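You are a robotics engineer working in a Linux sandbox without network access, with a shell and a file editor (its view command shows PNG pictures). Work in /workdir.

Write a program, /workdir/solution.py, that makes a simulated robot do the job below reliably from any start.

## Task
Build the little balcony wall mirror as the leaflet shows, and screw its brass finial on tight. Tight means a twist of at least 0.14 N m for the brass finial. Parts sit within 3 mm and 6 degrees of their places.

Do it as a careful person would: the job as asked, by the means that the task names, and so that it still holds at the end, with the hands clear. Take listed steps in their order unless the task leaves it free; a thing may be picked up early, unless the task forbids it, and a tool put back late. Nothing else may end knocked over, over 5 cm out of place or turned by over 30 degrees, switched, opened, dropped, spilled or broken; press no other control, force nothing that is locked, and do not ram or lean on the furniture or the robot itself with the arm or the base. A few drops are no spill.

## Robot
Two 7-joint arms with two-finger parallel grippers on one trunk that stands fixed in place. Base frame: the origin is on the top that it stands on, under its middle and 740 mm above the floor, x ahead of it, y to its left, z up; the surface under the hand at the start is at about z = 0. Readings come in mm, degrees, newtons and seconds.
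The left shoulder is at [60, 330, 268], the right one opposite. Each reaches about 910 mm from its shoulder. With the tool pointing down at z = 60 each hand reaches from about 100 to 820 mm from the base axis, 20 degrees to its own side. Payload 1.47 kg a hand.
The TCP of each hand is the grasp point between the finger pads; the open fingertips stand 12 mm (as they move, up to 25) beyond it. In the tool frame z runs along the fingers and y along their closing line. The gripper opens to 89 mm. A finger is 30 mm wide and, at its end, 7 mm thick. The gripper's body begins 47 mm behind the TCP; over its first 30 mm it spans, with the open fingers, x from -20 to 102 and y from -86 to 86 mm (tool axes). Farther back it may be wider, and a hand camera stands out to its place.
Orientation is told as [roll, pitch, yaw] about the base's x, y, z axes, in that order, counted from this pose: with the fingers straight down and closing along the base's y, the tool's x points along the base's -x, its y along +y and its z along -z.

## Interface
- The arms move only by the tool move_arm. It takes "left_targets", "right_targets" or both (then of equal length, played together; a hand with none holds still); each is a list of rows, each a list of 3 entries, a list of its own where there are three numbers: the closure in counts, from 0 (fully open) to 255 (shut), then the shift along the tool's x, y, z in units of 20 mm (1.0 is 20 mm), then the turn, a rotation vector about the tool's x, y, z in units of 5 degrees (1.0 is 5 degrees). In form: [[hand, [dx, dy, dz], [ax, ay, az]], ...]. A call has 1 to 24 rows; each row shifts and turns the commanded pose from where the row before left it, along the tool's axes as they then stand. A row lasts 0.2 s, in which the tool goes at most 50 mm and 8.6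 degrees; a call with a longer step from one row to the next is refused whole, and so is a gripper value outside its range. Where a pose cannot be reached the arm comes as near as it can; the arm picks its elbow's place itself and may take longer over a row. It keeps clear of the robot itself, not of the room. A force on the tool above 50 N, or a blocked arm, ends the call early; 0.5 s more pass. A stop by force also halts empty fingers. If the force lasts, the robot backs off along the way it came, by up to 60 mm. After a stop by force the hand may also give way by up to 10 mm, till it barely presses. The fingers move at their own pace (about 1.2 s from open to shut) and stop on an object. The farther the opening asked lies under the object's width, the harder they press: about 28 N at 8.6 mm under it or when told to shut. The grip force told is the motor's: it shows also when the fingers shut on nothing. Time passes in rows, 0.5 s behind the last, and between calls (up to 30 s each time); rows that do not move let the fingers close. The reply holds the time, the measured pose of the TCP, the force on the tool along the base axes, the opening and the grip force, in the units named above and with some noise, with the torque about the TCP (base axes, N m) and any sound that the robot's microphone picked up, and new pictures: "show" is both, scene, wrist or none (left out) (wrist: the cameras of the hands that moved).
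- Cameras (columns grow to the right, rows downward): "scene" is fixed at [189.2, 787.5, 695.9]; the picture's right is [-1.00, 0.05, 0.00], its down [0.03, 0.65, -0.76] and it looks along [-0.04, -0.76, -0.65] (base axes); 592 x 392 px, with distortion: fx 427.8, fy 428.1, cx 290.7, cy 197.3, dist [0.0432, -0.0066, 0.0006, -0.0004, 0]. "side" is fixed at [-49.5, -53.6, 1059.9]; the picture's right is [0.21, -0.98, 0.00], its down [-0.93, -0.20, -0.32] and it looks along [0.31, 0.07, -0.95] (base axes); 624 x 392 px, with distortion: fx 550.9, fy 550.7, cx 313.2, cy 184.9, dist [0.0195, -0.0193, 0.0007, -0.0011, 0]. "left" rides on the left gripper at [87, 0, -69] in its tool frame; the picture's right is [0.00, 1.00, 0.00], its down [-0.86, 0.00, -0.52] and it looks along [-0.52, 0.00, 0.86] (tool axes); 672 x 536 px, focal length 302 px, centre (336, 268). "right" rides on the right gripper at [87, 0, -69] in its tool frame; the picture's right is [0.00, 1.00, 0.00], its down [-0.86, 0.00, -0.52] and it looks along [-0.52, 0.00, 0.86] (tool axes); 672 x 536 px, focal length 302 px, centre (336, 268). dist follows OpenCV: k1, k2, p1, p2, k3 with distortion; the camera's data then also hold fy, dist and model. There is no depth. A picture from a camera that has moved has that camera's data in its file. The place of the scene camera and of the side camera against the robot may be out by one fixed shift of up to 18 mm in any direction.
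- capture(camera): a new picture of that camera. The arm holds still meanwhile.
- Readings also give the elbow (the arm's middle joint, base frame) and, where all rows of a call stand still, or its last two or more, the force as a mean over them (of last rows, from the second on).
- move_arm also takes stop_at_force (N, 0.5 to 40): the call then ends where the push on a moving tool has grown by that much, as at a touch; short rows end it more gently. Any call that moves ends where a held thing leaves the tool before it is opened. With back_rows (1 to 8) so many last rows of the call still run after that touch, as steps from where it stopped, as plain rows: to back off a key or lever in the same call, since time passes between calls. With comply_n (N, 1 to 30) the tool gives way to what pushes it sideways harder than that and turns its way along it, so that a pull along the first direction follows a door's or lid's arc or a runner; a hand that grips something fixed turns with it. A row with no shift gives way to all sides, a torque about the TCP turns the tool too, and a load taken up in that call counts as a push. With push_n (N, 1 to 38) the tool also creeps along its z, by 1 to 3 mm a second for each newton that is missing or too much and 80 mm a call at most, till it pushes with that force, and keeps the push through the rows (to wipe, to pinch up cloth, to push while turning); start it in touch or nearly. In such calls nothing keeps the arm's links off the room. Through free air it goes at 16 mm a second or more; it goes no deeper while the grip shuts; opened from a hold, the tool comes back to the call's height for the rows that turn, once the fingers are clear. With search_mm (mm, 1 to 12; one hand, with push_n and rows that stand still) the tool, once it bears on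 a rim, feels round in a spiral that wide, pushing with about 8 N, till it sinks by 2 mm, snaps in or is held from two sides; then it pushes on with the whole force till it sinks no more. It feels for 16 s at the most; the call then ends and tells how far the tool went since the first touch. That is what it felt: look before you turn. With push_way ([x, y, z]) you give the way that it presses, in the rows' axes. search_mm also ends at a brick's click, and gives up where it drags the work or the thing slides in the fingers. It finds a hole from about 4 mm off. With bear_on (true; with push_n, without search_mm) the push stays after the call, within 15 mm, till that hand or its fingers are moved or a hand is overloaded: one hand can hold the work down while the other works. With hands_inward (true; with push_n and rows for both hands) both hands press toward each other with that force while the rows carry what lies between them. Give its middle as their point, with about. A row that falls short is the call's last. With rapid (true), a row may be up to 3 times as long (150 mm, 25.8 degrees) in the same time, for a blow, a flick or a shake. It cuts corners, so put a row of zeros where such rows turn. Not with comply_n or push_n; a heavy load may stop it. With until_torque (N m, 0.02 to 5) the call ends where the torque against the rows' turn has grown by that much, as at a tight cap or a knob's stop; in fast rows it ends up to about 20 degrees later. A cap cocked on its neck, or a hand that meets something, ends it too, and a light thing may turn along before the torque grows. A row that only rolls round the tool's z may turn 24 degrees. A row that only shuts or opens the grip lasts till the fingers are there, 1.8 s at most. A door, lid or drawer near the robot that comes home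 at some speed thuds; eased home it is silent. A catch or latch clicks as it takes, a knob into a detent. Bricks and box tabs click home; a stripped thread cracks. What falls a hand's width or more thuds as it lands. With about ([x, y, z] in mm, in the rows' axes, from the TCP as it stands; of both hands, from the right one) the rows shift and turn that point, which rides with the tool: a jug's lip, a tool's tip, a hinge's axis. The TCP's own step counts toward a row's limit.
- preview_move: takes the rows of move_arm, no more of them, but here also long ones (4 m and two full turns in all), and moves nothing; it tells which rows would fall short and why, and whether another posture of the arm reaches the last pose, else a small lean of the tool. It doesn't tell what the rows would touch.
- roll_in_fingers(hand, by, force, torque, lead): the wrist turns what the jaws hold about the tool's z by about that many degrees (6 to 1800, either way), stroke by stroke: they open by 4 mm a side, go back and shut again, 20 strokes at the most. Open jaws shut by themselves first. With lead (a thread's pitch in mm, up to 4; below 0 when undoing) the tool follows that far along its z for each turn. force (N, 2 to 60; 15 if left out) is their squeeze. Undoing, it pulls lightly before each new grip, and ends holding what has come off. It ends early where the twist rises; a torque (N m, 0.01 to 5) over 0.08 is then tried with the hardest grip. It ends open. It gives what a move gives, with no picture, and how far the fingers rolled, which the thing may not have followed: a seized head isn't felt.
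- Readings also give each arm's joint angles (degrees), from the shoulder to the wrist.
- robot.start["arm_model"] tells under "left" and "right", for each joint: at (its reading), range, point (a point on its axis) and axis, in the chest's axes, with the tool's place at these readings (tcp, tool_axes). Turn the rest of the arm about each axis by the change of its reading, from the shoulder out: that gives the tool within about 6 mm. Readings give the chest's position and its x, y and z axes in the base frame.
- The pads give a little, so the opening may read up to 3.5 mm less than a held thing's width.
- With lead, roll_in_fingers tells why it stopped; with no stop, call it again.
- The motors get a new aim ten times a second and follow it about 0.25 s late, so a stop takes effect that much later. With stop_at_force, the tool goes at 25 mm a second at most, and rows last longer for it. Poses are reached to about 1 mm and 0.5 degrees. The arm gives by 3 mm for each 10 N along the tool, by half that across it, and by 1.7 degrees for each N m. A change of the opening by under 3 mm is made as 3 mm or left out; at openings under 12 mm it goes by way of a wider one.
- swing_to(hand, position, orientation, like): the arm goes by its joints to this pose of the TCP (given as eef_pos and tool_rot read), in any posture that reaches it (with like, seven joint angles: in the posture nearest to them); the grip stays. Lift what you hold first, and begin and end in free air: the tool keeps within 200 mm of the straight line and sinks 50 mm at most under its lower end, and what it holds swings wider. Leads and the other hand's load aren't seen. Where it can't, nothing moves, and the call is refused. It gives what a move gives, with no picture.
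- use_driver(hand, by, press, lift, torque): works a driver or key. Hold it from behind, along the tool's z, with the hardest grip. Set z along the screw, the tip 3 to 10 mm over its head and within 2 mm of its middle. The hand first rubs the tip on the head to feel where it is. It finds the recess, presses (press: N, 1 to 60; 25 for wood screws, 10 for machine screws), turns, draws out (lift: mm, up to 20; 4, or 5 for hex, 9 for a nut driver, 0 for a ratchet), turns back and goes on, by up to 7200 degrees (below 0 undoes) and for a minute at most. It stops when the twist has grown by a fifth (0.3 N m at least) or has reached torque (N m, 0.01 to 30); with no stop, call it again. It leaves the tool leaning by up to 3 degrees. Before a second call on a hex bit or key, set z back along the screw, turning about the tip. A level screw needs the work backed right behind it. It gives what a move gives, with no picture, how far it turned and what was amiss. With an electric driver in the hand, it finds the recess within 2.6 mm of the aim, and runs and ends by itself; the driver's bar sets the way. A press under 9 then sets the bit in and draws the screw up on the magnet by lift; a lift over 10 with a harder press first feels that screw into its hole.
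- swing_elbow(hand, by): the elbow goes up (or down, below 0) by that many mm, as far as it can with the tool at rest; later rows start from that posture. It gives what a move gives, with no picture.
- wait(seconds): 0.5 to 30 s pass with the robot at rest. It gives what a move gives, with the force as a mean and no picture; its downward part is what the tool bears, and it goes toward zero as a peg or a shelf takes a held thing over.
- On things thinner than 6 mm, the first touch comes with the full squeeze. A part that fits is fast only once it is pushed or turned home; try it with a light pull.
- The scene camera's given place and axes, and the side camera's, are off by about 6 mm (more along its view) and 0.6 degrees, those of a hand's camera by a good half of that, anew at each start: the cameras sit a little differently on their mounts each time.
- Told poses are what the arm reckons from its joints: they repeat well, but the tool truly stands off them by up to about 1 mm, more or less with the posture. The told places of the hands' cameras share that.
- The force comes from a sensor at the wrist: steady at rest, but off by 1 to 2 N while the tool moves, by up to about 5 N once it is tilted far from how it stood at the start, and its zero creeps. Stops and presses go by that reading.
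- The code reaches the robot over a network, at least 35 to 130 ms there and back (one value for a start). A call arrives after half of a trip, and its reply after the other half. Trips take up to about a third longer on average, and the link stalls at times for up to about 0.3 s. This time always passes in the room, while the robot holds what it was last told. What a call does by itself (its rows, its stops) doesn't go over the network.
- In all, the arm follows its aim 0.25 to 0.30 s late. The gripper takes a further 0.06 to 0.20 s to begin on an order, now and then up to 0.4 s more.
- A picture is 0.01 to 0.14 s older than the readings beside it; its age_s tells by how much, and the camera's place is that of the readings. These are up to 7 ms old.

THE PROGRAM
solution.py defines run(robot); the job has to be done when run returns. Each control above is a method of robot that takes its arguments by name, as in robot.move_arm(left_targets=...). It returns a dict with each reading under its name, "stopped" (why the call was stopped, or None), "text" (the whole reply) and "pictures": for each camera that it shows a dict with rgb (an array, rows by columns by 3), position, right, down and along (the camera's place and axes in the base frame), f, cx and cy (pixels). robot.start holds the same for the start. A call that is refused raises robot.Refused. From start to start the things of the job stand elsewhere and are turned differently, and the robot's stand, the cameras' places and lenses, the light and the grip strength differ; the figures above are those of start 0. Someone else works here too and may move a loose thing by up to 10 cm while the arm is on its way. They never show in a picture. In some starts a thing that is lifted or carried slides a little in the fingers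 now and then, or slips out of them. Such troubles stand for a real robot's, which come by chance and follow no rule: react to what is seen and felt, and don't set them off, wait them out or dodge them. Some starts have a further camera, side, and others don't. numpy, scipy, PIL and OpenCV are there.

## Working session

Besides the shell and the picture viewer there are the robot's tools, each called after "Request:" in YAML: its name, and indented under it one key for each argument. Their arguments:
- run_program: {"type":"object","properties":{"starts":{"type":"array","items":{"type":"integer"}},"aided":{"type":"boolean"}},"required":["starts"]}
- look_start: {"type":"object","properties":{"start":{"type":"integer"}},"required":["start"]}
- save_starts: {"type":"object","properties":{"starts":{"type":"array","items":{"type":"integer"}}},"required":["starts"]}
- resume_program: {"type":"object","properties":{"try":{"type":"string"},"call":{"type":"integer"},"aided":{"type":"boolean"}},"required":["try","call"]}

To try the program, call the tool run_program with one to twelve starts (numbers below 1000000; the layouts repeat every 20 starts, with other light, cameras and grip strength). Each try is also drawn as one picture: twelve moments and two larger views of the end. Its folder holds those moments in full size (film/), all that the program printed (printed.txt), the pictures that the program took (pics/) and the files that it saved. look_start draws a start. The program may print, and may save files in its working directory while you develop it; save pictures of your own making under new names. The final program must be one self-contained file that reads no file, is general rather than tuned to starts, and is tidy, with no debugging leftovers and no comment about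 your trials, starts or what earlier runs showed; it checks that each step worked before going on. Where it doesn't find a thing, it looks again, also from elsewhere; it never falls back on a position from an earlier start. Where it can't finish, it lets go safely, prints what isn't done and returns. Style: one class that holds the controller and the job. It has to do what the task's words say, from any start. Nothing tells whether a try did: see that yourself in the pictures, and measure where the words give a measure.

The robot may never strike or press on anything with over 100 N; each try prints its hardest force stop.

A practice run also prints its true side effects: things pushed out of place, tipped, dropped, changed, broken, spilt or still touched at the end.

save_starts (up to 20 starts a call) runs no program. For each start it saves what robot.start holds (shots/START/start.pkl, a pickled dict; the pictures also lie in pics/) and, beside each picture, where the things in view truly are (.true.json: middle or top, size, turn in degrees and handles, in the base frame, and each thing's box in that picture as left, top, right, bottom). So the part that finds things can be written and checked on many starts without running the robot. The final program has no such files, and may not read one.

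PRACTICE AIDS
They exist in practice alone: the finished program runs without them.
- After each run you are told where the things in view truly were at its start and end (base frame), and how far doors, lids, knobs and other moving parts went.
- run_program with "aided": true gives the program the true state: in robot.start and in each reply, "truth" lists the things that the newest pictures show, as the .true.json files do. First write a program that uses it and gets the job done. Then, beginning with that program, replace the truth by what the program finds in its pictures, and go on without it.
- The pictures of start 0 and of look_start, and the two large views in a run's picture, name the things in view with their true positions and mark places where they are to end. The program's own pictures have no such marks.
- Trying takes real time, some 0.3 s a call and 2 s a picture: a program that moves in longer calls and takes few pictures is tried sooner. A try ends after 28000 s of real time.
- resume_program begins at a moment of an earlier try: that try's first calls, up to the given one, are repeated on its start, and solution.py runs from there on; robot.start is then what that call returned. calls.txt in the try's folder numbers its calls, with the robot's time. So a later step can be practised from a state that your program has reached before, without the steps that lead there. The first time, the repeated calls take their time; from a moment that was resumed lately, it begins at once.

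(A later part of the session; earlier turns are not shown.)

Request:
run_program:
  starts: [43,59,46,50,41,42,48,53,55,57,44,49]
  aided: true

```text
start 43: the program ran to its end; ended at 1004 s after 687 calls; force stops 0; side effects: none; picture: runs/038_start43/film.png
truly, at the start (base frame, mm): mirror wall sill middle [288.0, -112.0, 88.0], turned -9.0 degrees; short railing middle [297.0, 276.0, 24.0], turned -100.0 degrees; short railing middle [281.0, 181.0, 24.0], turned -100.0 degrees; long railing middle [348.0, 218.0, 24.0], turned -100.0 degrees; turned pillar middle [244.0, 277.0, 66.0], turned -100.0 degrees; turned pillar middle [230.0, 198.0, 66.0], turned -100.0 degrees; red canopy middle [349.0, -350.0, 16.0], turned -90.0 degrees; white dome middle [175.0, -386.0, 14.0], turned -127.0 degrees; brass finial middle [257.0, -361.0, 15.0], turned 31.0 degrees; canopy tray middle [310.0, -350.0, 7.0], turned -90.0 degrees; balcony mirror leaflet middle [587.0, -346.0, 133.0], turned -86.0 degrees; railing tray middle [294.0, 228.0, 8.0], turned -100.0 degrees
truly, at the end (base frame, mm): mirror wall sill middle [324.0, 35.0, 46.0], turned -10.0 degrees; short railing middle [624.0, 603.0, 19.0], turned -172.0 degrees; short railing middle [381.0, 470.0, 19.0], turned 150.0 degrees; long railing middle [297.0, 28.0, 28.0], turned -30.0 degrees; turned pillar middle [244.0, 277.0, 66.0], turned -100.0 degrees; turned pillar middle [230.0, 198.0, 66.0], turned -100.0 degrees; red canopy middle [349.0, -350.0, 16.0], turned -90.0 degrees; white dome middle [175.0, -386.0, 14.0], turned -127.0 degrees; brass finial middle [257.0, -361.0, 15.0], turned 31.0 degrees
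Setback: the short railing does not go into its slot.
Setback: the short railing does not go into its slot.
Setback: the sill is nowhere to be seen.
Setback: the sill is nowhere to be seen.
Setback: the sill is nowhere to be seen.
Setback: the sill is nowhere to be seen.
Setback: the left hand is stopped on its way.
Setback: the sill is nowhere to be seen.
Not done: short railing, short railing, long railing, pillar, pillar, canopy, dome, finial

start 59: the program ran to its end; ended at 921 s after 728 calls; force stops 0; side effects: none; picture: runs/038_start59/film.png
truly, at the start (base frame, mm): mirror wall sill middle [259.0, -15.0, 88.0], turned 107.0 degrees; short railing middle [318.0, 351.0, 24.0], turned -101.0 degrees; short railing middle [300.0, 257.0, 24.0], turned -101.0 degrees; long railing middle [368.0, 292.0, 24.0], turned -101.0 degrees; turned pillar middle [264.0, 353.0, 66.0], turned -101.0 degrees; turned pillar middle [249.0, 275.0, 66.0], turned -101.0 degrees; red canopy middle [322.0, -270.0, 16.0], turned -88.0 degrees; white dome middle [216.0, -244.0, 19.0], turned 178.0 degrees; brass finial middle [96.0, -204.0, 10.0], turned -60.0 degrees; balcony mirror leaflet middle [554.0, -220.0, 133.0], turned -103.0 degrees; railing tray middle [314.0, 303.0, 8.0], turned -101.0 degrees; canopy tray middle [283.0, -271.0, 7.0], turned -88.0 degrees
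truly, at the end (base frame, mm): mirror wall sill middle [266.0, -13.0, 88.0], turned 103.0 degrees; short railing middle [256.0, 52.0, 30.0], turned -167.0 degrees; short railing middle [286.0, -76.0, 30.0], turned -167.0 degrees; long railing middle [295.0, -7.0, 30.0], turned 103.0 degrees; turned pillar middle [262.0, 33.0, 68.0], turned 111.0 degrees; turned pillar middle [283.0, -56.0, 68.0], turned 88.0 degrees; red canopy middle [262.0, -14.0, 129.0], turned 103.0 degrees; white dome middle [255.0, -16.0, 154.0], turned -177.0 degrees; brass finial middle [256.0, -16.0, 183.0], turned -36.0 degrees
Setback: the right hand is stopped on its way.
The mirror is built and its finial is tight.

start 46: the program ran to its end; ended at 745 s after 615 calls; force stops 0; side effects: none; picture: runs/038_start46/film.png
truly, at the start (base frame, mm): mirror wall sill middle [233.0, 60.0, 88.0], turned -156.0 degrees; short railing middle [264.0, 485.0, 24.0], turned -90.0 degrees; short railing middle [264.0, 389.0, 24.0], turned -90.0 degrees; long railing middle [324.0, 436.0, 24.0], turned -90.0 degrees; turned pillar middle [211.0, 477.0, 66.0], turned -90.0 degrees; turned pillar middle [211.0, 397.0, 66.0], turned -90.0 degrees; red canopy middle [299.0, -150.0, 16.0], turned -90.0 degrees; white dome middle [204.0, -105.0, 19.0], turned -90.0 degrees; brass finial middle [116.0, -88.0, 10.0], turned -7.0 degrees; balcony mirror leaflet middle [519.0, -133.0, 133.0], turned -89.0 degrees; canopy tray middle [260.0, -150.0, 7.0], turned -90.0 degrees; railing tray middle [269.0, 437.0, 8.0], turned -90.0 degrees
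truly, at the end (base frame, mm): mirror wall sill middle [224.0, 60.0, 88.0], turned -159.0 degrees; short railing middle [161.0, 41.0, 30.0], turned -69.0 degrees; short railing middle [284.0, 88.0, 30.0], turned -70.0 degrees; long railing middle [214.0, 87.0, 30.0], turned -159.0 degrees; turned pillar middle [179.0, 50.0, 68.0], turned -178.0 degrees; turned pillar middle [265.0, 83.0, 68.0], turned -34.0 degrees; red canopy middle [226.0, 56.0, 129.0], turned -159.0 degrees; white dome middle [228.0, 50.0, 154.0], turned 23.0 degrees; brass finial middle [228.0, 50.0, 183.0], turned 52.0 degrees
The mirror is built and its finial is tight.

start 50: the program ran to its end; ended at 851 s after 658 calls; force stops 0; side effects: none; picture: runs/038_start50/film.png
truly, at the start (base frame, mm): mirror wall sill middle [251.0, 0.0, 88.0], turned 121.0 degrees; short railing middle [282.0, 384.0, 24.0], turned -79.0 degrees; short railing middle [300.0, 290.0, 24.0], turned -79.0 degrees; long railing middle [350.0, 348.0, 24.0], turned -79.0 degrees; turned pillar middle [231.0, 366.0, 66.0], turned -79.0 degrees; turned pillar middle [247.0, 287.0, 66.0], turned -79.0 degrees; red canopy middle [349.0, -250.0, 16.0], turned -90.0 degrees; white dome middle [254.0, -205.0, 19.0], turned -90.0 degrees; brass finial middle [171.0, -197.0, 10.0], turned -111.0 degrees; balcony mirror leaflet middle [563.0, -248.0, 133.0], turned -84.0 degrees; canopy tray middle [310.0, -250.0, 7.0], turned -90.0 degrees; railing tray middle [296.0, 338.0, 8.0], turned -79.0 degrees
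truly, at the end (base frame, mm): mirror wall sill middle [251.0, -6.0, 88.0], turned 118.0 degrees; short railing middle [287.0, -61.0, 30.0], turned -152.0 degrees; short railing middle [224.0, 55.0, 30.0], turned -152.0 degrees; long railing middle [277.0, 8.0, 30.0], turned -61.0 degrees; turned pillar middle [235.0, 38.0, 68.0], turned -43.0 degrees; turned pillar middle [279.0, -43.0, 68.0], turned -103.0 degrees; red canopy middle [247.0, -8.0, 129.0], turned 118.0 degrees; white dome middle [241.0, -11.0, 154.0], turned 130.0 degrees; brass finial middle [241.0, -11.0, 183.0], turned -40.0 degrees
The mirror is built and its finial is tight.

start 41: the program ran to its end; ended at 879 s after 735 calls; force stops 0; side effects: none; picture: runs/038_start41/film.png
truly, at the start (base frame, mm): mirror wall sill middle [255.0, 125.0, 88.0], turned 40.0 degrees; short railing middle [311.0, 471.0, 24.0], turned -90.0 degrees; short railing middle [312.0, 375.0, 24.0], turned -90.0 degrees; long railing middle [371.0, 423.0, 24.0], turned -90.0 degrees; turned pillar middle [258.0, 463.0, 66.0], turned -90.0 degrees; turned pillar middle [258.0, 383.0, 66.0], turned -90.0 degrees; red canopy middle [349.0, -150.0, 16.0], turned -90.0 degrees; white dome middle [242.0, -87.0, 19.0], turned 47.0 degrees; brass finial middle [122.0, -172.0, 10.0], turned 62.0 degrees; balcony mirror leaflet middle [536.0, -101.0, 133.0], turned -87.0 degrees; railing tray middle [316.0, 423.0, 8.0], turned -90.0 degrees; canopy tray middle [310.0, -150.0, 7.0], turned -90.0 degrees
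truly, at the end (base frame, mm): mirror wall sill middle [258.0, 126.0, 88.0], turned 40.0 degrees; short railing middle [210.0, 80.0, 30.0], turned 130.0 degrees; short railing middle [312.0, 164.0, 30.0], turned 130.0 degrees; long railing middle [276.0, 103.0, 30.0], turned -140.0 degrees; turned pillar middle [227.0, 91.0, 68.0], turned -24.0 degrees; turned pillar middle [298.0, 150.0, 68.0], turned 55.0 degrees; red canopy middle [255.0, 129.0, 129.0], turned 40.0 degrees; white dome middle [251.0, 135.0, 154.0], turned 24.0 degrees; brass finial middle [251.0, 134.0, 183.0], turned 130.0 degrees
Setback: the right hand falls short.
The mirror is built and its finial is tight.

start 42: the program ran to its end; ended at 900 s after 704 calls; force stops 0; side effects: none; picture: runs/038_start42/film.png
truly, at the start (base frame, mm): mirror wall sill middle [255.0, 89.0, 88.0], turned 79.0 degrees; short railing middle [250.0, 412.0, 24.0], turned -101.0 degrees; short railing middle [232.0, 318.0, 24.0], turned -101.0 degrees; long railing middle [300.0, 353.0, 24.0], turned -101.0 degrees; turned pillar middle [197.0, 414.0, 66.0], turned -101.0 degrees; turned pillar middle [182.0, 335.0, 66.0], turned -101.0 degrees; red canopy middle [304.0, -222.0, 16.0], turned -91.0 degrees; white dome middle [39.0, -208.0, 14.0], turned 51.0 degrees; brass finial middle [122.0, -160.0, 10.0], turned -119.0 degrees; balcony mirror leaflet middle [493.0, -254.0, 133.0], turned -94.0 degrees; canopy tray middle [265.0, -221.0, 7.0], turned -91.0 degrees
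truly, at the end (base frame, mm): mirror wall sill middle [250.0, 90.0, 88.0], turned 75.0 degrees; short railing middle [238.0, 25.0, 30.0], turned 165.0 degrees; short railing middle [272.0, 152.0, 30.0], turned 165.0 degrees; long railing middle [278.0, 82.0, 30.0], turned 75.0 degrees; turned pillar middle [244.0, 44.0, 68.0], turned -172.0 degrees; turned pillar middle [269.0, 132.0, 68.0], turned -132.0 degrees; red canopy middle [246.0, 91.0, 129.0], turned 73.0 degrees; white dome middle [239.0, 93.0, 154.0], turned -87.0 degrees; brass finial middle [239.0, 93.0, 183.0], turned -136.0 degrees
Setback: the left hand is stopped on its way.
The mirror is built and its finial is tight.

start 48: the program ran to its end; ended at 929 s after 743 calls; force stops 0; side effects: none; picture: runs/038_start48/film.png
truly, at the start (base frame, mm): mirror wall sill middle [209.0, 34.0, 88.0], turned -103.0 degrees; short railing middle [216.0, 325.0, 24.0], turned -90.0 degrees; short railing middle [216.0, 229.0, 24.0], turned -90.0 degrees; long railing middle [276.0, 277.0, 24.0], turned -90.0 degrees; turned pillar middle [163.0, 317.0, 66.0], turned -90.0 degrees; turned pillar middle [163.0, 237.0, 66.0], turned -90.0 degrees; red canopy middle [299.0, -250.0, 16.0], turned -90.0 degrees; white dome middle [204.0, -205.0, 19.0], turned -90.0 degrees; brass finial middle [67.0, -214.0, 10.0], turned -168.0 degrees; balcony mirror leaflet middle [534.0, -229.0, 133.0], turned -80.0 degrees; canopy tray middle [260.0, -250.0, 7.0], turned -90.0 degrees; railing tray middle [221.0, 277.0, 8.0], turned -90.0 degrees
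truly, at the end (base frame, mm): mirror wall sill middle [209.0, 28.0, 88.0], turned -104.0 degrees; short railing middle [188.0, -34.0, 30.0], turned -14.0 degrees; short railing middle [221.0, 93.0, 30.0], turned -14.0 degrees; long railing middle [181.0, 35.0, 30.0], turned -104.0 degrees; turned pillar middle [191.0, -14.0, 68.0], turned 87.0 degrees; turned pillar middle [214.0, 75.0, 68.0], turned 26.0 degrees; red canopy middle [214.0, 28.0, 129.0], turned -105.0 degrees; white dome middle [221.0, 26.0, 154.0], turned 48.0 degrees; brass finial middle [220.0, 26.0, 183.0], turned 95.0 degrees
Setback: the left hand cannot come down to the short railing.
Setback: the left hand cannot come down to the short railing.
The mirror is built and its finial is tight.

start 53: the program ran to its end; ended at 841 s after 727 calls; force stops 0; side effects: none; picture: runs/038_start53/film.png
truly, at the start (base frame, mm): mirror wall sill middle [313.0, 100.0, 88.0], turned 93.0 degrees; short railing middle [259.0, 397.0, 24.0], turned -69.0 degrees; short railing middle [293.0, 308.0, 24.0], turned -69.0 degrees; long railing middle [332.0, 374.0, 24.0], turned -69.0 degrees; turned pillar middle [212.0, 371.0, 66.0], turned -69.0 degrees; turned pillar middle [240.0, 296.0, 66.0], turned -69.0 degrees; red canopy middle [329.0, -201.0, 16.0], turned -88.0 degrees; white dome middle [233.0, -158.0, 19.0], turned -88.0 degrees; brass finial middle [130.0, -155.0, 10.0], turned -165.0 degrees; railing tray middle [280.0, 354.0, 8.0], turned -69.0 degrees; balcony mirror leaflet middle [540.0, -247.0, 133.0], turned -90.0 degrees; canopy tray middle [290.0, -202.0, 7.0], turned -88.0 degrees
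truly, at the end (base frame, mm): mirror wall sill middle [307.0, 99.0, 88.0], turned 90.0 degrees; short railing middle [312.0, 165.0, 30.0], turned 180.0 degrees; short railing middle [311.0, 33.0, 30.0], turned 180.0 degrees; long railing middle [336.0, 99.0, 30.0], turned -90.0 degrees; turned pillar middle [314.0, 145.0, 68.0], turned 39.0 degrees; turned pillar middle [314.0, 53.0, 68.0], turned -114.0 degrees; red canopy middle [303.0, 99.0, 129.0], turned 89.0 degrees; white dome middle [296.0, 99.0, 154.0], turned -102.0 degrees; brass finial middle [296.0, 99.0, 183.0], turned 80.0 degrees
Setback: the left hand falls short.
The mirror is built and its finial is tight.

start 55: the program ran to its end; ended at 588 s after 443 calls; force stops 0; side effects: none; picture: runs/038_start55/film.png
truly, at the start (base frame, mm): mirror wall sill middle [351.0, 3.0, 88.0], turned 81.0 degrees; short railing middle [262.0, 346.0, 24.0], turned -80.0 degrees; short railing middle [279.0, 251.0, 24.0], turned -80.0 degrees; long railing middle [330.0, 309.0, 24.0], turned -80.0 degrees; turned pillar middle [212.0, 329.0, 66.0], turned -80.0 degrees; turned pillar middle [226.0, 250.0, 66.0], turned -80.0 degrees; red canopy middle [345.0, -282.0, 16.0], turned -89.0 degrees; white dome middle [240.0, -220.0, 19.0], turned 110.0 degrees; brass finial middle [136.0, -210.0, 10.0], turned 33.0 degrees; balcony mirror leaflet middle [539.0, -270.0, 133.0], turned -86.0 degrees; railing tray middle [276.0, 300.0, 8.0], turned -80.0 degrees; canopy tray middle [306.0, -283.0, 7.0], turned -89.0 degrees
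truly, at the end (base frame, mm): mirror wall sill middle [353.0, 3.0, 88.0], turned 81.0 degrees; short railing middle [368.0, 67.0, 30.0], turned 171.0 degrees; short railing middle [348.0, -63.0, 30.0], turned 171.0 degrees; long railing middle [382.0, -2.0, 30.0], turned 81.0 degrees; turned pillar middle [353.0, -44.0, 68.0], turned -105.0 degrees; turned pillar middle [366.0, 47.0, 68.0], turned -82.0 degrees; red canopy middle [349.0, 3.0, 129.0], turned 81.0 degrees; white dome middle [342.0, 5.0, 154.0], turned 111.0 degrees; brass finial middle [60.0, 21.0, 8.0], turned -107.0 degrees
Setback: the right hand is stopped on its way.
Setback: there is no way to take the finial.
Setback: there is no way to take the finial.
Setback: there is no way to take the finial.
Setback: there is no way to take the finial.
Setback: there is no way to take the finial.
Setback: there is no way to take the finial.
Setback: there is no way to take the finial.
Not done: finial

start 57: the program ran to its end; ended at 433 s after 716 calls; force stops 0; side effects: none; picture: runs/038_start57/film.png
truly, at the start (base frame, mm): mirror wall sill middle [264.0, -62.0, 88.0], turned 73.0 degrees; short railing middle [305.0, 238.0, 24.0], turned -114.0 degrees; short railing middle [267.0, 150.0, 24.0], turned -114.0 degrees; long railing middle [341.0, 170.0, 24.0], turned -114.0 degrees; turned pillar middle [253.0, 252.0, 66.0], turned -114.0 degrees; turned pillar middle [221.0, 179.0, 66.0], turned -114.0 degrees; red canopy middle [329.0, -329.0, 16.0], turned -80.0 degrees; white dome middle [216.0, -291.0, 19.0], turned 154.0 degrees; brass finial middle [213.0, -360.0, 15.0], turned 154.0 degrees; balcony mirror leaflet middle [558.0, -313.0, 133.0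], turned -91.0 degrees; canopy tray middle [291.0, -336.0, 7.0], turned -80.0 degrees; railing tray middle [290.0, 192.0, 8.0], turned -114.0 degrees
truly, at the end (base frame, mm): mirror wall sill middle [265.0, -62.0, 88.0], turned 74.0 degrees; short railing middle [251.0, -127.0, 30.0], turned 164.0 degrees; short railing middle [288.0, 0.0, 30.0], turned 164.0 degrees; long railing middle [293.0, -70.0, 30.0], turned 73.0 degrees; turned pillar middle [254.0, 252.0, 66.0], turned -114.0 degrees; turned pillar middle [222.0, 178.0, 66.0], turned -114.0 degrees; red canopy middle [329.0, -329.0, 16.0], turned -80.0 degrees; white dome middle [216.0, -291.0, 19.0], turned 154.0 degrees; brass finial middle [213.0, -360.0, 15.0], turned 154.0 degrees
Setback: the pillar is not where it seems to be.
Setback: the pillar is not where it seems to be.
Setback: the pillar is not where it seems to be.
Setback: the pillar is not where it seems to be.
Setback: the pillar is not where it seems to be.
Setback: the pillar is not where it seems to be.
Setback: the pillar is not where it seems to be.
Setback: the pillar is not where it seems to be.
Not done: pillar, pillar, canopy, dome, finial

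start 44: the program ran to its end; ended at 230 s after 134 calls; force stops 0; side effects: jh side2 is still touched; picture: runs/038_start44/film.png
truly, at the start (base frame, mm): mirror wall sill middle [235.0, 5.0, 88.0], turned -115.0 degrees; short railing middle [309.0, 324.0, 24.0], turned -91.0 degrees; short railing middle [308.0, 228.0, 24.0], turned -91.0 degrees; long railing middle [369.0, 276.0, 24.0], turned -91.0 degrees; turned pillar middle [256.0, 317.0, 66.0], turned -91.0 degrees; turned pillar middle [255.0, 237.0, 66.0], turned -91.0 degrees; red canopy middle [298.0, -227.0, 16.0], turned 7.0 degrees; white dome middle [140.0, -251.0, 14.0], turned -164.0 degrees; brass finial middle [248.0, -305.0, 21.0], turned -90.0 degrees; balcony mirror leaflet middle [590.0, -204.0, 133.0], turned -98.0 degrees; canopy tray middle [310.0, -250.0, 7.0], turned -90.0 degrees; railing tray middle [314.0, 276.0, 8.0], turned -91.0 degrees
truly, at the end (base frame, mm): mirror wall sill middle [235.0, 5.0, 88.0], turned -115.0 degrees; short railing middle [309.0, 324.0, 24.0], turned -91.0 degrees; short railing middle [396.0, 559.0, 421.0], turned 179.0 degrees; long railing middle [369.0, 276.0, 24.0], turned -91.0 degrees; turned pillar middle [256.0, 317.0, 66.0], turned -91.0 degrees; turned pillar middle [255.0, 237.0, 66.0], turned -91.0 degrees; red canopy middle [298.0, -227.0, 16.0], turned 7.0 degrees; white dome middle [140.0, -251.0, 14.0], turned -164.0 degrees; brass finial middle [248.0, -305.0, 21.0], turned -90.0 degrees
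Setback: the left hand is stopped on its way.
Setback: the left hand finds no way to the seat of the short railing.
Setback: the left hand meets something where it would put the short railing down.
Setback: the left hand meets something where it would put the short railing down.
Setback: the left hand meets something where it would put the short railing down.
Setback: the left hand meets something where it would put the short railing down.
Setback: the left hand meets something where it would put the short railing down.
Setback: the left hand meets something where it would put the short railing down.
Setback: the left hand meets something where it would put the short railing down.
Setback: the left hand meets something where it would put the short railing down.
Setback: the left hand meets something where it would put the short railing down.
Not done: short railing, short railing, long railing, pillar, pillar, canopy, dome, finial

start 49: the program ran to its end; ended at 805 s after 654 calls; force stops 0; side effects: none; picture: runs/038_start49/film.png
truly, at the start (base frame, mm): mirror wall sill middle [258.0, 0.0, 88.0], turned 12.0 degrees; short railing middle [288.0, 469.0, 24.0], turned -80.0 degrees; short railing middle [304.0, 374.0, 24.0], turned -80.0 degrees; long railing middle [355.0, 432.0, 24.0], turned -80.0 degrees; turned pillar middle [237.0, 452.0, 66.0], turned -80.0 degrees; turned pillar middle [250.0, 373.0, 66.0], turned -80.0 degrees; red canopy middle [339.0, -192.0, 16.0], turned -90.0 degrees; white dome middle [228.0, -118.0, 19.0], turned 12.0 degrees; brass finial middle [154.0, -189.0, 10.0], turned 140.0 degrees; balcony mirror leaflet middle [570.0, -166.0, 133.0], turned -102.0 degrees; railing tray middle [301.0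, 422.0, 8.0], turned -80.0 degrees; canopy tray middle [300.0, -192.0, 7.0], turned -90.0 degrees
truly, at the end (base frame, mm): mirror wall sill middle [257.0, -1.0, 88.0], turned 12.0 degrees; short railing middle [323.0, 8.0, 30.0], turned 103.0 degrees; short railing middle [194.0, -20.0, 30.0], turned 102.0 degrees; long railing middle [264.0, -30.0, 30.0], turned -168.0 degrees; turned pillar middle [214.0, -17.0, 68.0], turned -44.0 degrees; turned pillar middle [303.0, 2.0, 68.0], turned -165.0 degrees; red canopy middle [256.0, 3.0, 129.0], turned 13.0 degrees; white dome middle [255.0, 10.0, 154.0], turned 59.0 degrees; brass finial middle [255.0, 10.0, 183.0], turned -139.0 degrees
The mirror is built and its finial is tight.
```

```bash
cd /workdir; cat dev/lg.sh; head -c 9000 runs/038_start43/log.txt | cut -c1-260
```

```text
#!/bin/sh
# lg.sh run [from-pattern] [lines]
sed -n "/${2:-==== STEP}/,\$p" /workdir/runs/$1/log.txt | grep -v " review \|^    [ ~^]*[~^]$\|^  File\|^    [a-z]" | sed 's/ T \[[^]]*\]//' | cut -c1-${W:-170} | head -${3:-60}
#3 review right 6.6s: leal:0.84 cant:1.00 sils:0.92 canc:0.62 lonr:0.76(e7,0,1) domd:1.00 finf:0.81
#5 review right 3.9s: leal:0.97 cant:0.97 sils:0.87 canc:0.79 lonr:0.76(e7,0,0) pilp:0.83(e8,0,0) domd:1.00 finf:0.85
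#8 review right 3.4s: leal:0.97 cant:1.00 sils:0.97 canc:0.81 lonr:0.95(e9,0,0) pilp:0.83(e8,0,0) domd:1.00 finf:0.85
#12 review right 3.9s: leal:0.97 cant:1.00 sils:0.94 canc:0.81 lonr:0.75(e60,0,0) shor:0.84(e73,0,0) pilp:0.83(e7,0,0) domd:1.00 finf:0.85
#14 review right 4.3s: leal:0.97 rait:0.86 cant:0.99 sils:0.88 canc:0.99 shor:0.84(e73,0,0) shor:0.82 pilp:0.83 pilp:0.82 domd:1.00 finf:0.94
#16 review right 2.0s: leal:0.99 rait:0.86 cant:1.00 sils:0.92 canc:0.99 shor:0.84(e73,0,0) shor:0.82(e1,-180,0) pilp:0.83 pilp:0.82 domd:1.00 finf:0.94
#18 review right 0.2s: leal:0.88 rait:0.86(e3,0,0) cant:1.00 sils:0.86 canc:0.99 shor:0.84(e73,0,0) shor:0.82(e1,-180,0) pilp:0.83 pilp:0.82 domd:1.00 finf:0.94
#20 review right 2.1s: leal:0.89 rait:1.00(e3,0,0) cant:1.00 sils:0.90 canc:0.99 shor:0.90 pilp:0.87 pilp:0.82 domd:1.00 finf:0.94
calibrated right [85.8, -1.5, -69.1, -24.5, -24.5, 87.6] sill [ 290.  -101.7    0.3] y-9.4 t0.2 table -790
#23 review left 2.3s: leal:1.00 rait:0.94 cant:1.00 sils:0.77 canc:0.99 lonr:0.65(e60,0,0) shor:0.88(e60,0,0) shor:0.83(e60,-180,0) pilp:0.87 pilp:0.82 domd:1.00 finf:0.94
#25 review left 0.3s: leal:1.00 rait:0.94 cant:1.00(e3,-0,0) sils:0.98 canc:0.99 lonr:0.65(e60,0,0) shor:0.88(e60,0,0) shor:0.83(e60,-180,0) pilp:0.87 pilp:0.82 domd:1.00 finf:0.94
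#27 review left 2.5s: leal:1.00 rait:0.88 cant:0.98(e3,-0,0) sils:0.89 canc:0.99 lonr:0.65(e60,-0,0) shor:0.88(e60,-0,0) shor:0.83(e60,-180,0) pilp:0.87 pilp:0.87 domd:1.00 finf:0.94(e3,0,-0)
#29 review left 1.5s: leal:1.00 rait:0.88(e3,-0,0) cant:1.00(e3,-0,0) sils:0.90 canc:0.99 lonr:0.67(e60,0,0) shor:0.88(e60,-0,0) shor:0.83(e60,-180,0) pilp:0.87 pilp:0.87 domd:1.00(e3,0,0) finf:0.94(e3,0,-0)
#31 review left 1.7s: leal:1.00 rait:0.95 cant:1.00(e3,-0,0) sils:0.93 canc:0.99(e3,-0,0) lonr:0.67(e60,0,0) shor:0.88(e60,-0,0) shor:0.83(e61,-180,0) pilp:0.87 pilp:0.87 domd:1.00(e3,0,0) finf:0.94(e3,0,-0)
#33 review left 0.3s: leal:1.00 rait:1.00(e3,-0,0) cant:1.00(e3,-0,0) sils:0.90 canc:0.99(e3,-0,0) lonr:0.86(e60,-0,0) shor:0.88(e60,-0,0) shor:0.83(e61,-180,0) pilp:0.87 pilp:0.87 domd:1.00 finf:0.94(e3,0,-0)
calibrated left [86.0, -1.4, -70.0, -24.6, -24.7, 87.5] sill [ 288.3 -101.3    0.4] y-9.4 t0.1 table -790
STASH 0 call 33
==== STEP 0 short railing t74
plan left seat short railing [340.8 177.3   4.8] y-100.1 t0.2 0.1s 4 previews cost 3.1 tool [342.6 187.   50.5] hd -100 lean 0 local [-10.    0.   45.7]
#40 review left 2.1s: leal:1.00 rait:0.93(e4,0,0) cant:1.00 sils:0.90 canc:0.99(e3,-0,0) lonr:0.53(e63,-0,1) shor:0.86(e60,-180,0) pilp:0.87 pilp:0.88 domd:1.00 finf:0.94(e3,0,-0)
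plan left seat short railing [354.6 259.7   5. ] y80.2 t0.0 0.1s 4 previews cost 3.3 tool [352.9 249.9  50.7] hd 80 lean -0 local [-10.    0.   45.7]
#47 review left 2.0s: leal:1.00 rait:0.91(e3,0,0) cant:1.00 sils:0.90 canc:0.99(e3,-0,0) lonr:0.49(e63,-0,1) shor:0.85(e59,180,0) shor:0.83(e60,-180,0) pilp:0.87 pilp:0.75 domd:1.00 finf:0.94(e3,0,-0)
#50 review left 1.6s: leal:1.00 rait:0.91(e3,0,0) cant:1.00 sils:0.90 canc:0.99(e3,-0,0) lonr:0.51(e62,0,0) shor:0.88(e60,-180,0) shor:0.83(e59,180,0) pilp:0.87 pilp:0.78 domd:1.00 finf:0.94(e3,0,-0)
#57 hold short railing m0.66 s1.00 m0.74 s1.00  [0.1, -0.3, -0.0, 0.1, -0.1, -0.1] gap 6.0
#63 hold short railing m0.71 s1.00 m0.72 s1.00  [-0.5, -0.1, -0.1, 0.3, 0.4, 0.0] gap 6.0
#63 sill True 0.94 [0.29, 0.72, -0.89, 0.03, 0.1, 0.05] z-0.45
#66 hold short railing m0.63 s1.00 m0.68 s1.00  [0.3, -0.0, 0.1, -0.0, -0.3, 0.0] gap 6.0
#66 sill True 0.98 [0.03, -0.32, 0.22, 0.01, -0.01, 0.08] z-0.23
PRESS short railing short 4.2 at [218.6, -117.7, 66.1] F [-0.5, 0.3, 0.3] T [0.01, -0.08, -0.02] #70
PRESS short railing short 3.9 at [219.4, -118.6, 65.8] F [-0.1, 0.4, 0.2] T [-0.01, -0.04, -0.01] #73
PRESS short railing short 4.3 at [219.6, -118.0, 66.2] F [-0.1, -0.5, 0.2] T [-0.03, -0.03, 0.0] #76
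PRESS short railing short 3.9 at [220.2, -117.6, 65.8] F [0.0, 0.0, 0.1] T [0.02, -0.05, -0.02] #79
PRESS short railing short 4.3 at [218.7, -118.3, 66.2] F [0.0, 0.3, 0.5] T [-0.02, -0.04, -0.01] #82
PRESS short railing short 4.2 at [219.4, -117.4, 66.1] F [-0.3, 0.3, 0.1] T [0.0, -0.04, -0.02] #85
#86 hold short railing m0.71 s0.94 m0.66 s1.00  [-0.2, 0.0, -0.1, -0.0, 0.2, 0.1] gap 6.0
PRESS short railing short 4.2 at [218.8, -117.4, 66.1] F [-0.2, 0.0, -0.3] T [-0.01, -0.09, 0.0] #89
PRESS short railing short 4.4 at [220.1, -118.7, 66.3] F [-0.1, 0.1, 0.2] T [0.01, -0.03, -0.01] #92
PRESS short railing short 4.2 at [220.2, -116.9, 66.1] F [0.0, -0.3, 0.2] T [-0.06, -0.04, -0.01] #95
PRESS short railing short 4.2 at [219.3, -118.6, 66.1] F [-0.3, -0.1, 0.1] T [0.02, -0.06, -0.01] #98
PRESS short railing short 4.0 at [219.2, -118.7, 65.9] F [-0.3, -0.5, 0.1] T [-0.03, -0.06, -0.02] #101
PRESS short railing short 4.1 at [220.0, -117.4, 66.0] F [-0.1, 0.2, -0.1] T [0.01, -0.03, -0.02] #104
PRESS short railing short 4.2 at [218.8, -117.1, 66.1] F [-0.3, 0.1, 0.2] T [0.04, -0.03, -0.03] #107
PRESS short railing short 4.3 at [219.8, -118.5, 66.2] F [-0.1, 0.0, 0.0] T [0.0, -0.02, -0.01] #110
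PRESS short railing short 4.3 at [218.5, -116.9, 66.2] F [0.0, 0.1, 0.1] T [0.02, -0.01, -0.01] #113
PRESS short railing short 4.1 at [219.6, -118.5, 66.0] F [-0.2, -0.4, 0.1] T [-0.02, -0.07, -0.01] #116
PRESS short railing short 4.2 at [218.5, -119.0, 66.1] F [0.1, 0.5, 0.2] T [-0.04, -0.03, -0.01] #119
PRESS short railing short 4.3 at [220.3, -116.7, 66.2] F [-0.1, 0.3, 0.3] T [0.0, -0.04, -0.01] #122
#123 hold short railing m0.64 s0.94 m0.70 s0.94  [0.4, 0.0, 0.1, -0.0, -0.4, 0.0] gap 6.0
PRESS short railing short 4.3 at [218.5, -116.0, 66.2] F [0.3, 0.0, -0.4] T [-0.03, 0.02, -0.01] #126
PRESS short railing short 4.3 at [219.3, -118.5, 66.2] F [-0.2, 0.0, -0.1] T [0.0, -0.03, -0.02] #129
PRESS short railing short 4.2 at [219.2, -116.9, 66.1] F [0.3, 0.0, -0.4] T [-0.02, -0.02, 0.0] #132
PRESS short railing short 4.3 at [219.8, -118.3, 66.2] F [-0.1, 0.4, 0.0] T [-0.05, -0.01, -0.01] #135
PRESS short railing short 4.0 at [218.6, -118.9, 65.9] F [0.1, 0.1, -0.3] T [0.0, 0.0, -0.01] #138
PRESS short railing short 4.1 at [219.4, -117.2, 66.0] F [0.3, -0.2, -0.2] T [-0.01, 0.03, -0.01] #141
PRESS short railing short 4.1 at [218.3, -117.4, 66.0] F [0.2, 0.3, 0.2] T [0.01, 0.01, -0.01] #144
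PRESS short railing short 4.1 at [220.0, -118.7, 66.0] F [0.1, -0.2, -0.1] T [-0.07, 0.0, 0.0] #147
PRESS short railing short 4.2 at [218.1, -118.8, 66.1] F [0.1, 0.1, 0.2] T [-0.04, 0.0, -0.01] #150
PRESS short railing short 4.3 at [220.4, -117.1, 66.2] F [0.2, 0.4, 0.1] T [-0.03, 0.03, -0.01] #153
PRESS short railing short 4.2 at [218.4, -116.8, 66.1] F [0.2, 0.3, -0.1] T [-0.01, 0.0, -0.01] #156
PRESS short railing short 3.8 at [219.3, -119.9, 65.7] F [0.1, -0.4, 0.2] T [-0.04, 0.0, -0.01] #159
#160 hold short railing m0.68 s0.94 m0.67 s1.00  [-0.0, 0.0, 0.0, 0.0, -0.0, -0.0] gap 6.0
PRESS short railing short 4.0 at [218.5, -119.4, 65.9] F [0.4, 0.0, -0.2] T [-0.04, 0.01, -0.01] #163
PRESS short railing short 4.3 at [220.1, -117.0, 66.2] F [0.1, 0.2, -0.2] T [-0.03, 0.0, -0.01] #166
PRESS short railing short 4.1 at [218.8, -116.5, 66.0] F [0.2, 0.3, -0.2] T [-0.02, 0.0, -0.02] #169
PRESS short railing short 4.2 at [219.1, -119.3, 66.1] F [0.0, 0.2, -0.3] T [-0.06, 0.01, -0.02] #172
PRESS short railing short 4.6 at [219.4, -115.8, 66.5] F [0.2, 0.2, 0.1] T [0.0, 0.04, -0.01] #175
PRESS short railing short 3.9 at [220.3, -118.5, 65.8] F [0.1, 0.0, 0.1] T [-0.02, 0.01, -0.02] #178
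PRESS short railing short 4.3 at [218.4, -119.0, 66.2] F [-0.1, -0.4, -0.4] T [0.01, 0.01, -0.02] #181
PRESS short railing short 4.3 at [219.9, -116.9, 66.2] F [0.1, 0.7, 0.4] T [-0.05, 0.01, -0.02] #184
PRESS short railing short 4.4 at [219.0, -116.6, 66.3] F [-0.1, 0.0, -0.1] T [-0.03, 0.01, -0.02] #187
PRESS short railing short 4.1 at [220.3, -118.2, 66.0] F [0.1, 0.1, 0.2] T [-0.04, 0.01, -0.02] #190
PRESS short railing short 4.2 at [218.4, -118.3, 66.1] F [0.3, 0.7, 0.2] T [-0.06, 0.01, -0.01] #193
PRESS short railing short 4.3 at [220.5, -117.6, 66.2] F [0.3, 0.4, -0.1] T [-0.05, -0.01, -0.01] #196
#197 hold short railing m0.69 s0.94 m0.71 s0.94  [0.1, 0.0, 0.0, -0.0, -0.1, 0.0] gap 6.0
PRESS short railing short 4.2 at [218.0, -117.4, 66.1] F [0.2, -0.1, 0.2] T [-0.05, 0.01, -0.01] #200
PRESS short railing short 4.1 at [220.6, -119.0, 66.0] F [0.1, -0.2, -0.1] T [-0.04, 0.0, -0.02] #203
PRESS short railing short 4.1 at [217.5, -118.6, 66.0] F [0.2, 0.4, 0.2] T [-0.03, 0.03, -0.02] #206
PRESS short railing short 4.1 at [220.5, -117.4, 66.0] F [0.2, 0.0, -0.3] T [-0.04, -0.01, -0.01] #209
PRESS short railing short 4.5 at [218.6, -117.6, 66.4] F [0.0, 0.3, 0.0] T [-0.04, -0.01, -0.02] #212
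PRESS short railing short 3.9 at [219.4, -120.8, 65.8] F [0.3, 0.0, 0.3] T [-0.1, 0.01, -0.01]
```

View /workdir/runs/038_start43/film.png

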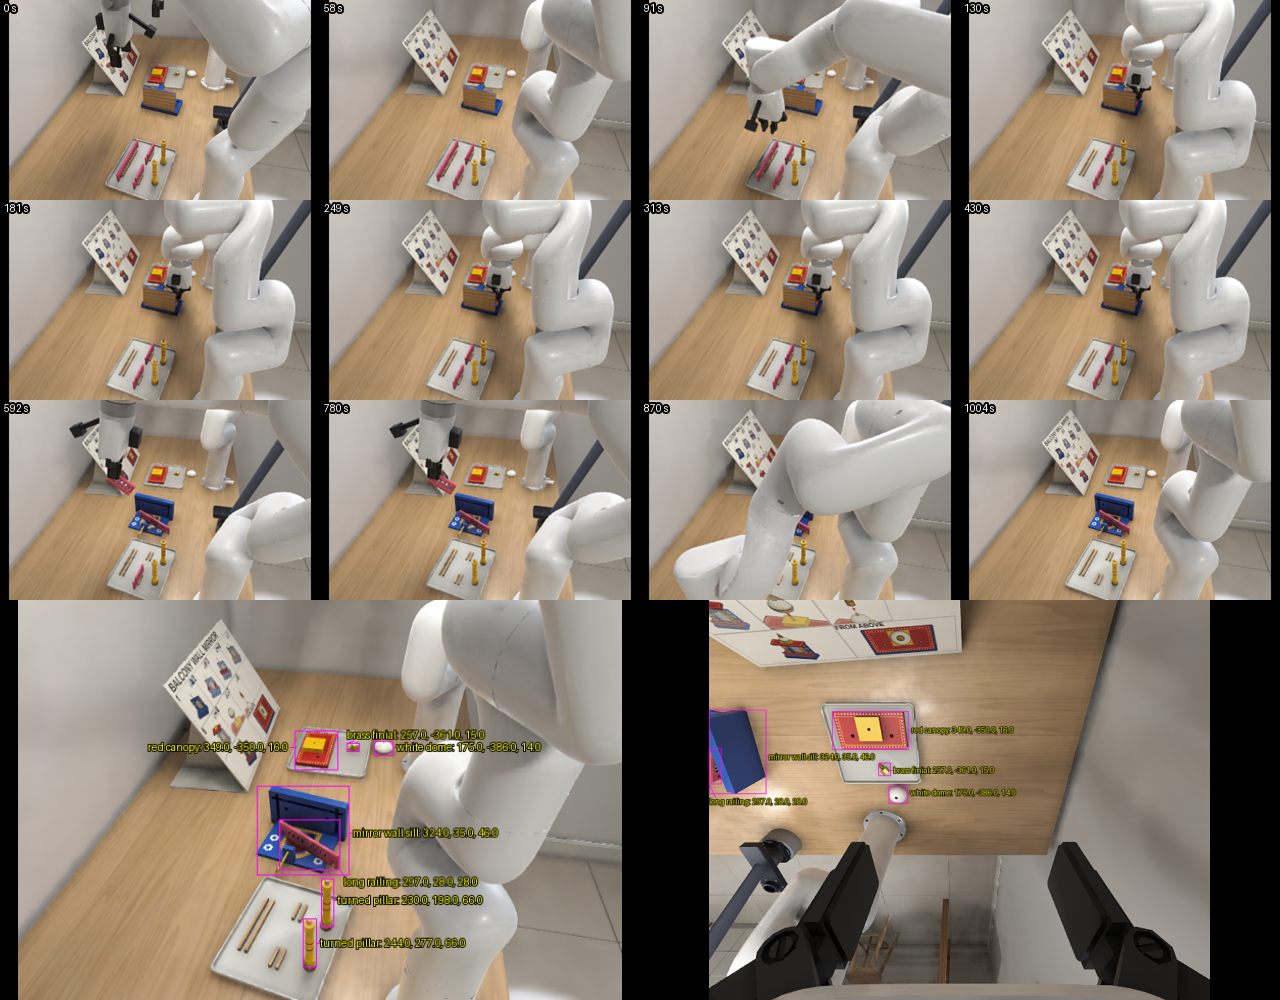

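```bash
cd /workdir; cat dev/lib2.py; cat dev/sv.py; ls runs/038_start43/pics | head -20; ls runs | tail -50 | tr '\n' ' '
```

```text
import glob,pickle,sys,time
exec(compile(''.join(open(f).read() for f in sorted(glob.glob('/workdir/src/*.py'))),'all_src','exec'))
exec('def overlay'+open('/workdir/dev/lib.py').read().split('def overlay')[1].split('def loadview')[0])
np.set_printoptions(precision=2,suppress=True,linewidth=170)
def runviews(run,only=None):
    run=glob.glob('/workdir/runs/'+run)[0]
    V=pickle.load(open(run+'/views.pkl','rb')); out={}
    F=sorted((f for f in glob.glob(run+'/pics/*.png') if not f.split('/')[-1].startswith('000')),key=lambda f:int(f.split('/')[-1].split('_')[0]))
    if len(F)!=len(V): print('count mismatch',len(F),len(V))
    for (n,d),f in zip(V.items(),F[-len(V):] if len(F)>len(V) else F):
        if only is not None and n not in only: continue
        im=cv2.imread(f)
        if im is None: continue
        rgb=im[...,::-1]
        out[n]=Record(**d,rgb=rgb,n=n,image=cv2.GaussianBlur(np.float32(rgb*d['gains']),(0,0),0.6),run=run.split('/')[-1])
    return out
def builder(v,state='before'):
    st=pickle.load(open('/workdir/shots/0/start.pkl','rb'))
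    b=MirrorBuilder(Record(start=st)); b.readings.update(getattr(v,'readings',{}))
    if not hasattr(v,'readings'):
        o=OTHER[v.hand]; b.readings[o+'_eef_pos']=[300,SIDES[o]*480,440]; b.readings[o+'_joint angles']=joints_for(b.arms[o],tool_pose((300,SIDES[o]*480,440),180))
    if state:
        L=getattr(v,state,v.before)
        sill=[p for k,p,c,t in L if k=='sill']
        for k,p,c,t in L:
            b.things.append(Record(kind=k,pose=inverse(v.tool)@p if c in SIDES else inverse(sill[0])@p if c else p,carrier=c,trust=t,lead=0.0))
    return b
def show(b,v,things,size=(480,400),label='',**k):
    return overlay(v,[(b.shape_of(t.kind),b.place_of(t),b.blockers(v,[t])) for t in things],size,label,**k)
# show views: run n1,n2,.. kinds [full]
exec(open('/workdir/dev/lib2.py').read())
ims=[]
args=sys.argv[1:]; full='full' in args; args=[a for a in args if a!='full']
size=(740,600)
if args[0][0]=='x': size=tuple(map(int,args[0][1:].split(','))); args=args[1:]
for run,ns,kinds in zip(args[::3],args[1::3],args[2::3]):
    ns=[int(x) for x in ns.split(',')]; V=runviews(run,ns)
    for n in ns:
        v=V[n]; b=builder(v,'after')
        th=[t for t in b.things if t.kind in kinds.split(',') or (t.carrier in SIDES and 'held' in kinds)]
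        ims.append(show(b,v,th,size,'%s #%d'%(v.run,n),full=full))
sheet(ims,min(len(ims),1500//size[0]))
000_left.json
000_left.png
000_right.json
000_right.png
000_scene.json
000_scene.png
000_side.json
000_side.png
004_right.json
004_right.png
007_right.json
007_right.png
010_right.json
010_right.png
015_right.json
015_right.png
017_right.json
017_right.png
020_right.json
020_right.png
029_start16 029_start2 029_start3 029_start4 029_start5 029_start6 029_start8 029_start9 030_start1 031_start7 032_start1 032_start12 032_start13 032_start14 032_start15 032_start16 032_start17 032_start18 032_start2 032_start3 032_start7 032_start8 033_start17 034_start17 035_start17 036_start12 036_start14 036_start16 036_start18 036_start20 036_start24 036_start25 036_start29 036_start3 036_start31 036_start39 036_start7 037_start39 038_start41 038_start42 038_start43 038_start44 038_start46 038_start48 038_start49 038_start50 038_start53 038_start55 038_start57 038_start59 
```

```bash
cd /workdir; for s in 44 55 57; do echo "=== $s"; done; W=220 dev/lg.sh 038_start44 "calibrated left" 40; grep -n "review" runs/038_start57/log.txt | sed -n '16,34p' | cut -c1-230
```

```text
=== 44
=== 55
=== 57
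calibrated left [87.2, 2.1, -73.9, -24.8, -24.4, 87.5] sill [245.3   1.4   0.4] y-115.4 t0.1 table -750
STASH 0 call 35
==== STEP 0 short railing t79
plan left seat short railing [309.8 229.8   4.6] y-91.2 t0.4 1.2s 4 previews cost 7.0 tool [310.1 258.9  49.7] hd -91 lean -15 local [-29.1   0.   45.1]
#52 hold short railing m0.21 s1.00 m0.29 s1.00 wide0.96 [-0.9, -0.1, 9.8, 0.3, 7.7, -0.2] gap 6.1
#58 hold short railing m0.22 s1.00 m0.25 s1.00 wide0.78 [0.8, -0.3, 15.0, -0.1, -2.6, 0.0] gap 6.1
#58 sill True 0.91 [-0.48, 0.99, 0.79, 0.02, 0.33, 0.18] z-0.49
#64 hold short railing m0.33 s1.00 m0.34 s1.00 wide0.84 [-3.6, 0.2, -0.9, 0.2, 12.8, 0.4] gap 6.1
#64 sill True 0.95 [-0.23, -0.22, -0.19, -0.16, -0.03, -0.09] z-0.67
#70 hold short railing m0.72 s1.00 m0.74 s1.00  [0.4, -0.2, 0.1, 0.0, -0.1, -0.2] gap 6.1
#70 sill True 0.95 [0.46, 0.35, 0.24, 0.11, -0.0, 0.06] z-0.44
SETBACK #72 RuntimeError: the left hand is stopped on its way | add add insert line_up move
==== STEP 0 short railing t129
SETBACK #73 RuntimeError: the left hand finds no way to the seat of the short railing | add add insert line_up
==== STEP 0 short railing t132
#75 hold short railing m0.68 s1.00 m0.70 s1.00  [-0.3, 0.1, -0.2, -0.1, -0.4, -0.1] gap 6.1
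leads_on True [340.1 530.1   0. ] y119.5 t0.4 0.0s
SETBACK #79 RuntimeError: the left hand meets something where it would put the short railing down | add add fetch set_aside
==== STEP 0 short railing t143
#81 hold short railing m0.50 s1.00 m0.60 s1.00  [0.2, 0.1, 0.2, 0.3, 0.6, 0.6] gap 6.1
leads_on True [340.1 530.1   0. ] y148.8 t0.3 0.0s
SETBACK #85 RuntimeError: the left hand meets something where it would put the short railing down | add add fetch set_aside
==== STEP 0 short railing t152
#87 hold short railing m0.56 s1.00 m0.58 s1.00  [-0.0, 0.1, -0.1, -0.1, -0.1, -0.1] gap 6.1
leads_on True [339.9 530.    0. ] y-91.1 t0.3 0.0s
SETBACK #91 RuntimeError: the left hand meets something where it would put the short railing down | add add fetch set_aside
==== STEP 0 short railing t162
#93 hold short railing m0.67 s1.00 m0.75 s1.00  [0.3, -0.2, 0.1, -0.1, -0.2, -0.2] gap 6.1
leads_on True [339.9 529.9   0. ] y-60.9 t0.4 0.0s
SETBACK #97 RuntimeError: the left hand meets something where it would put the short railing down | add add fetch set_aside
==== STEP 0 short railing t172
#99 hold short railing m0.53 s1.00 m0.59 s1.00  [-0.2, -0.0, -0.0, -0.0, 0.3, -0.1] gap 6.1
leads_on True [340.  530.1   0. ] y179.2 t0.4 0.0s
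PRESS short railing short 20.4 at [383.7, 529.9, 81.4] F [-0.3, -0.1, -0.3] #104
SETBACK #104 RuntimeError: the left hand meets something where it would put the short railing down | add add fetch set_aside
==== STEP 0 short railing t183
#106 hold short railing m0.48 s1.00 m0.50 s1.00  [0.2, 0.1, 0.1, 0.3, 0.2, 0.5] gap 6.1
leads_on True [340.  529.9   0. ] y-31.4 t0.3 0.0s
PRESS short railing short 18.5 at [306.1, 552.4, 79.7] F [0.0, -0.1, 0.6] #111
SETBACK #111 RuntimeError: the left hand meets something where it would put the short railing down | add add fetch set_aside
20:#40 review left 0.2s: leal:1.00 rait:0.91(e3,1,0) cant:1.00 sils:0.88 canc:0.86 lonr:0.71 shor:0.96 shor:0.98 pilp:0.78 pilp:0.76 domd:1.00 finf:0.71
21:#43 review left 0.2s: leal:1.00 rait:1.00(e4,1,0) cant:1.00 sils:0.88 canc:0.86 lonr:0.71 shor:0.97 shor:0.97 pilp:0.78 pilp:0.76 domd:1.00 finf:0.71
34:plan left seat short railing [266.6 149.6   4.7] y-113.7 t0.1 0.5s 4 previews cost 5.4 tool [278.2 176.2  49.9] hd -114 lean -15 local [-29.1   0.   45.1]
35:#78 review left 2.4s: leal:0.90 rait:1.00(e4,1,0) cant:1.00 sils:0.99 canc:0.86 lonr:0.63 shor:0.97 pilp:0.70 pilp:0.86 domd:1.00 finf:0.71
36:#81 review left 2.3s: leal:0.90 rait:1.00(e4,1,0) cant:1.00 sils:0.99 canc:0.86 lonr:0.62 shor:0.97 pilp:0.83 pilp:0.79 domd:1.00 finf:0.71
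49:plan left seat long railing [341.3 169.8   5.3] y66.4 t0.3 0.8s 4 previews cost 5.9 tool [323.9 130.6  51. ] hd -114 lean -0 local [43.   0.  45.7]
50:#116 review left 0.1s: leal:0.90 rait:0.99(e3,0,0) cant:1.00 sils:0.83 canc:0.86 lonr:1.00 pilp:0.81 pilp:0.84 domd:1.00 finf:0.71
51:#119 review left 0.1s: leal:0.90 rait:0.99(e4,0,0) cant:1.00 sils:0.83 canc:0.86 lonr:1.00 pilp:0.81 pilp:0.85 domd:1.00 finf:0.71
64:plan left seat pillar [222.6 178.3   7.4] y-1.0 t0.0 0.4s 4 previews cost 1.9 tool [222.6 178.3 120.4] hd -46 lean 0 local [  0.   0. 113.]
65:#154 review left 0.1s: leal:0.90 rait:0.92(e3,0,0) cant:1.00 sils:0.91 canc:0.86 pilp:0.81 pilp:0.85 domd:1.00 finf:0.71
66:plan left seat pillar [222.6 178.3   7.4] y-1.0 t0.0 0.3s 4 previews cost 1.9 tool [222.6 178.3 120.4] hd -46 lean 0 local [  0.   0. 113.]
67:#161 review left 0.2s: leal:0.90 rait:0.91(e3,1,0) cant:1.00 sils:0.91 canc:0.86 pilp:0.81 pilp:0.85 domd:1.00 finf:0.71
68:plan left seat pillar [222.6 178.3   7.4] y-1.0 t0.0 0.3s 4 previews cost 1.9 tool [222.6 178.3 120.4] hd -46 lean 0 local [  0.   0. 113.]
69:#168 review left 0.1s: leal:0.90 rait:0.91(e3,1,0) cant:1.00 sils:0.91 canc:0.86 pilp:0.81 pilp:0.85 domd:1.00 finf:0.71
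70:plan left seat pillar [222.6 178.3   7.4] y-1.0 t0.0 0.3s 4 previews cost 1.9 tool [222.6 178.3 120.4] hd -46 lean 0 local [  0.   0. 113.]
71:#175 review left 0.2s: leal:0.90 rait:0.91(e3,1,0) cant:1.00 sils:0.91 canc:0.86 pilp:0.81 pilp:0.85 domd:1.00 finf:0.71
72:plan left seat pillar [222.6 178.3   7.4] y-1.0 t0.0 0.4s 4 previews cost 1.9 tool [222.6 178.3 120.4] hd -46 lean 0 local [  0.   0. 113.]
73:#182 review left 0.2s: leal:0.90 rait:0.91(e3,1,0) cant:1.00 sils:0.91 canc:0.86 pilp:0.81 pilp:0.85 domd:1.00 finf:0.71
74:plan left seat pillar [222.6 178.3   7.4] y-1.0 t0.0 0.3s 4 previews cost 1.9 tool [222.6 178.3 120.4] hd -46 lean 0 local [  0.   0. 113.]
```

```bash
cd /workdir; python3 dev/sv.py x500,400 038_start43 12,20,23,33,40,47,50,57,63 'short railing,long railing,held'
```

```text
(no output)
```

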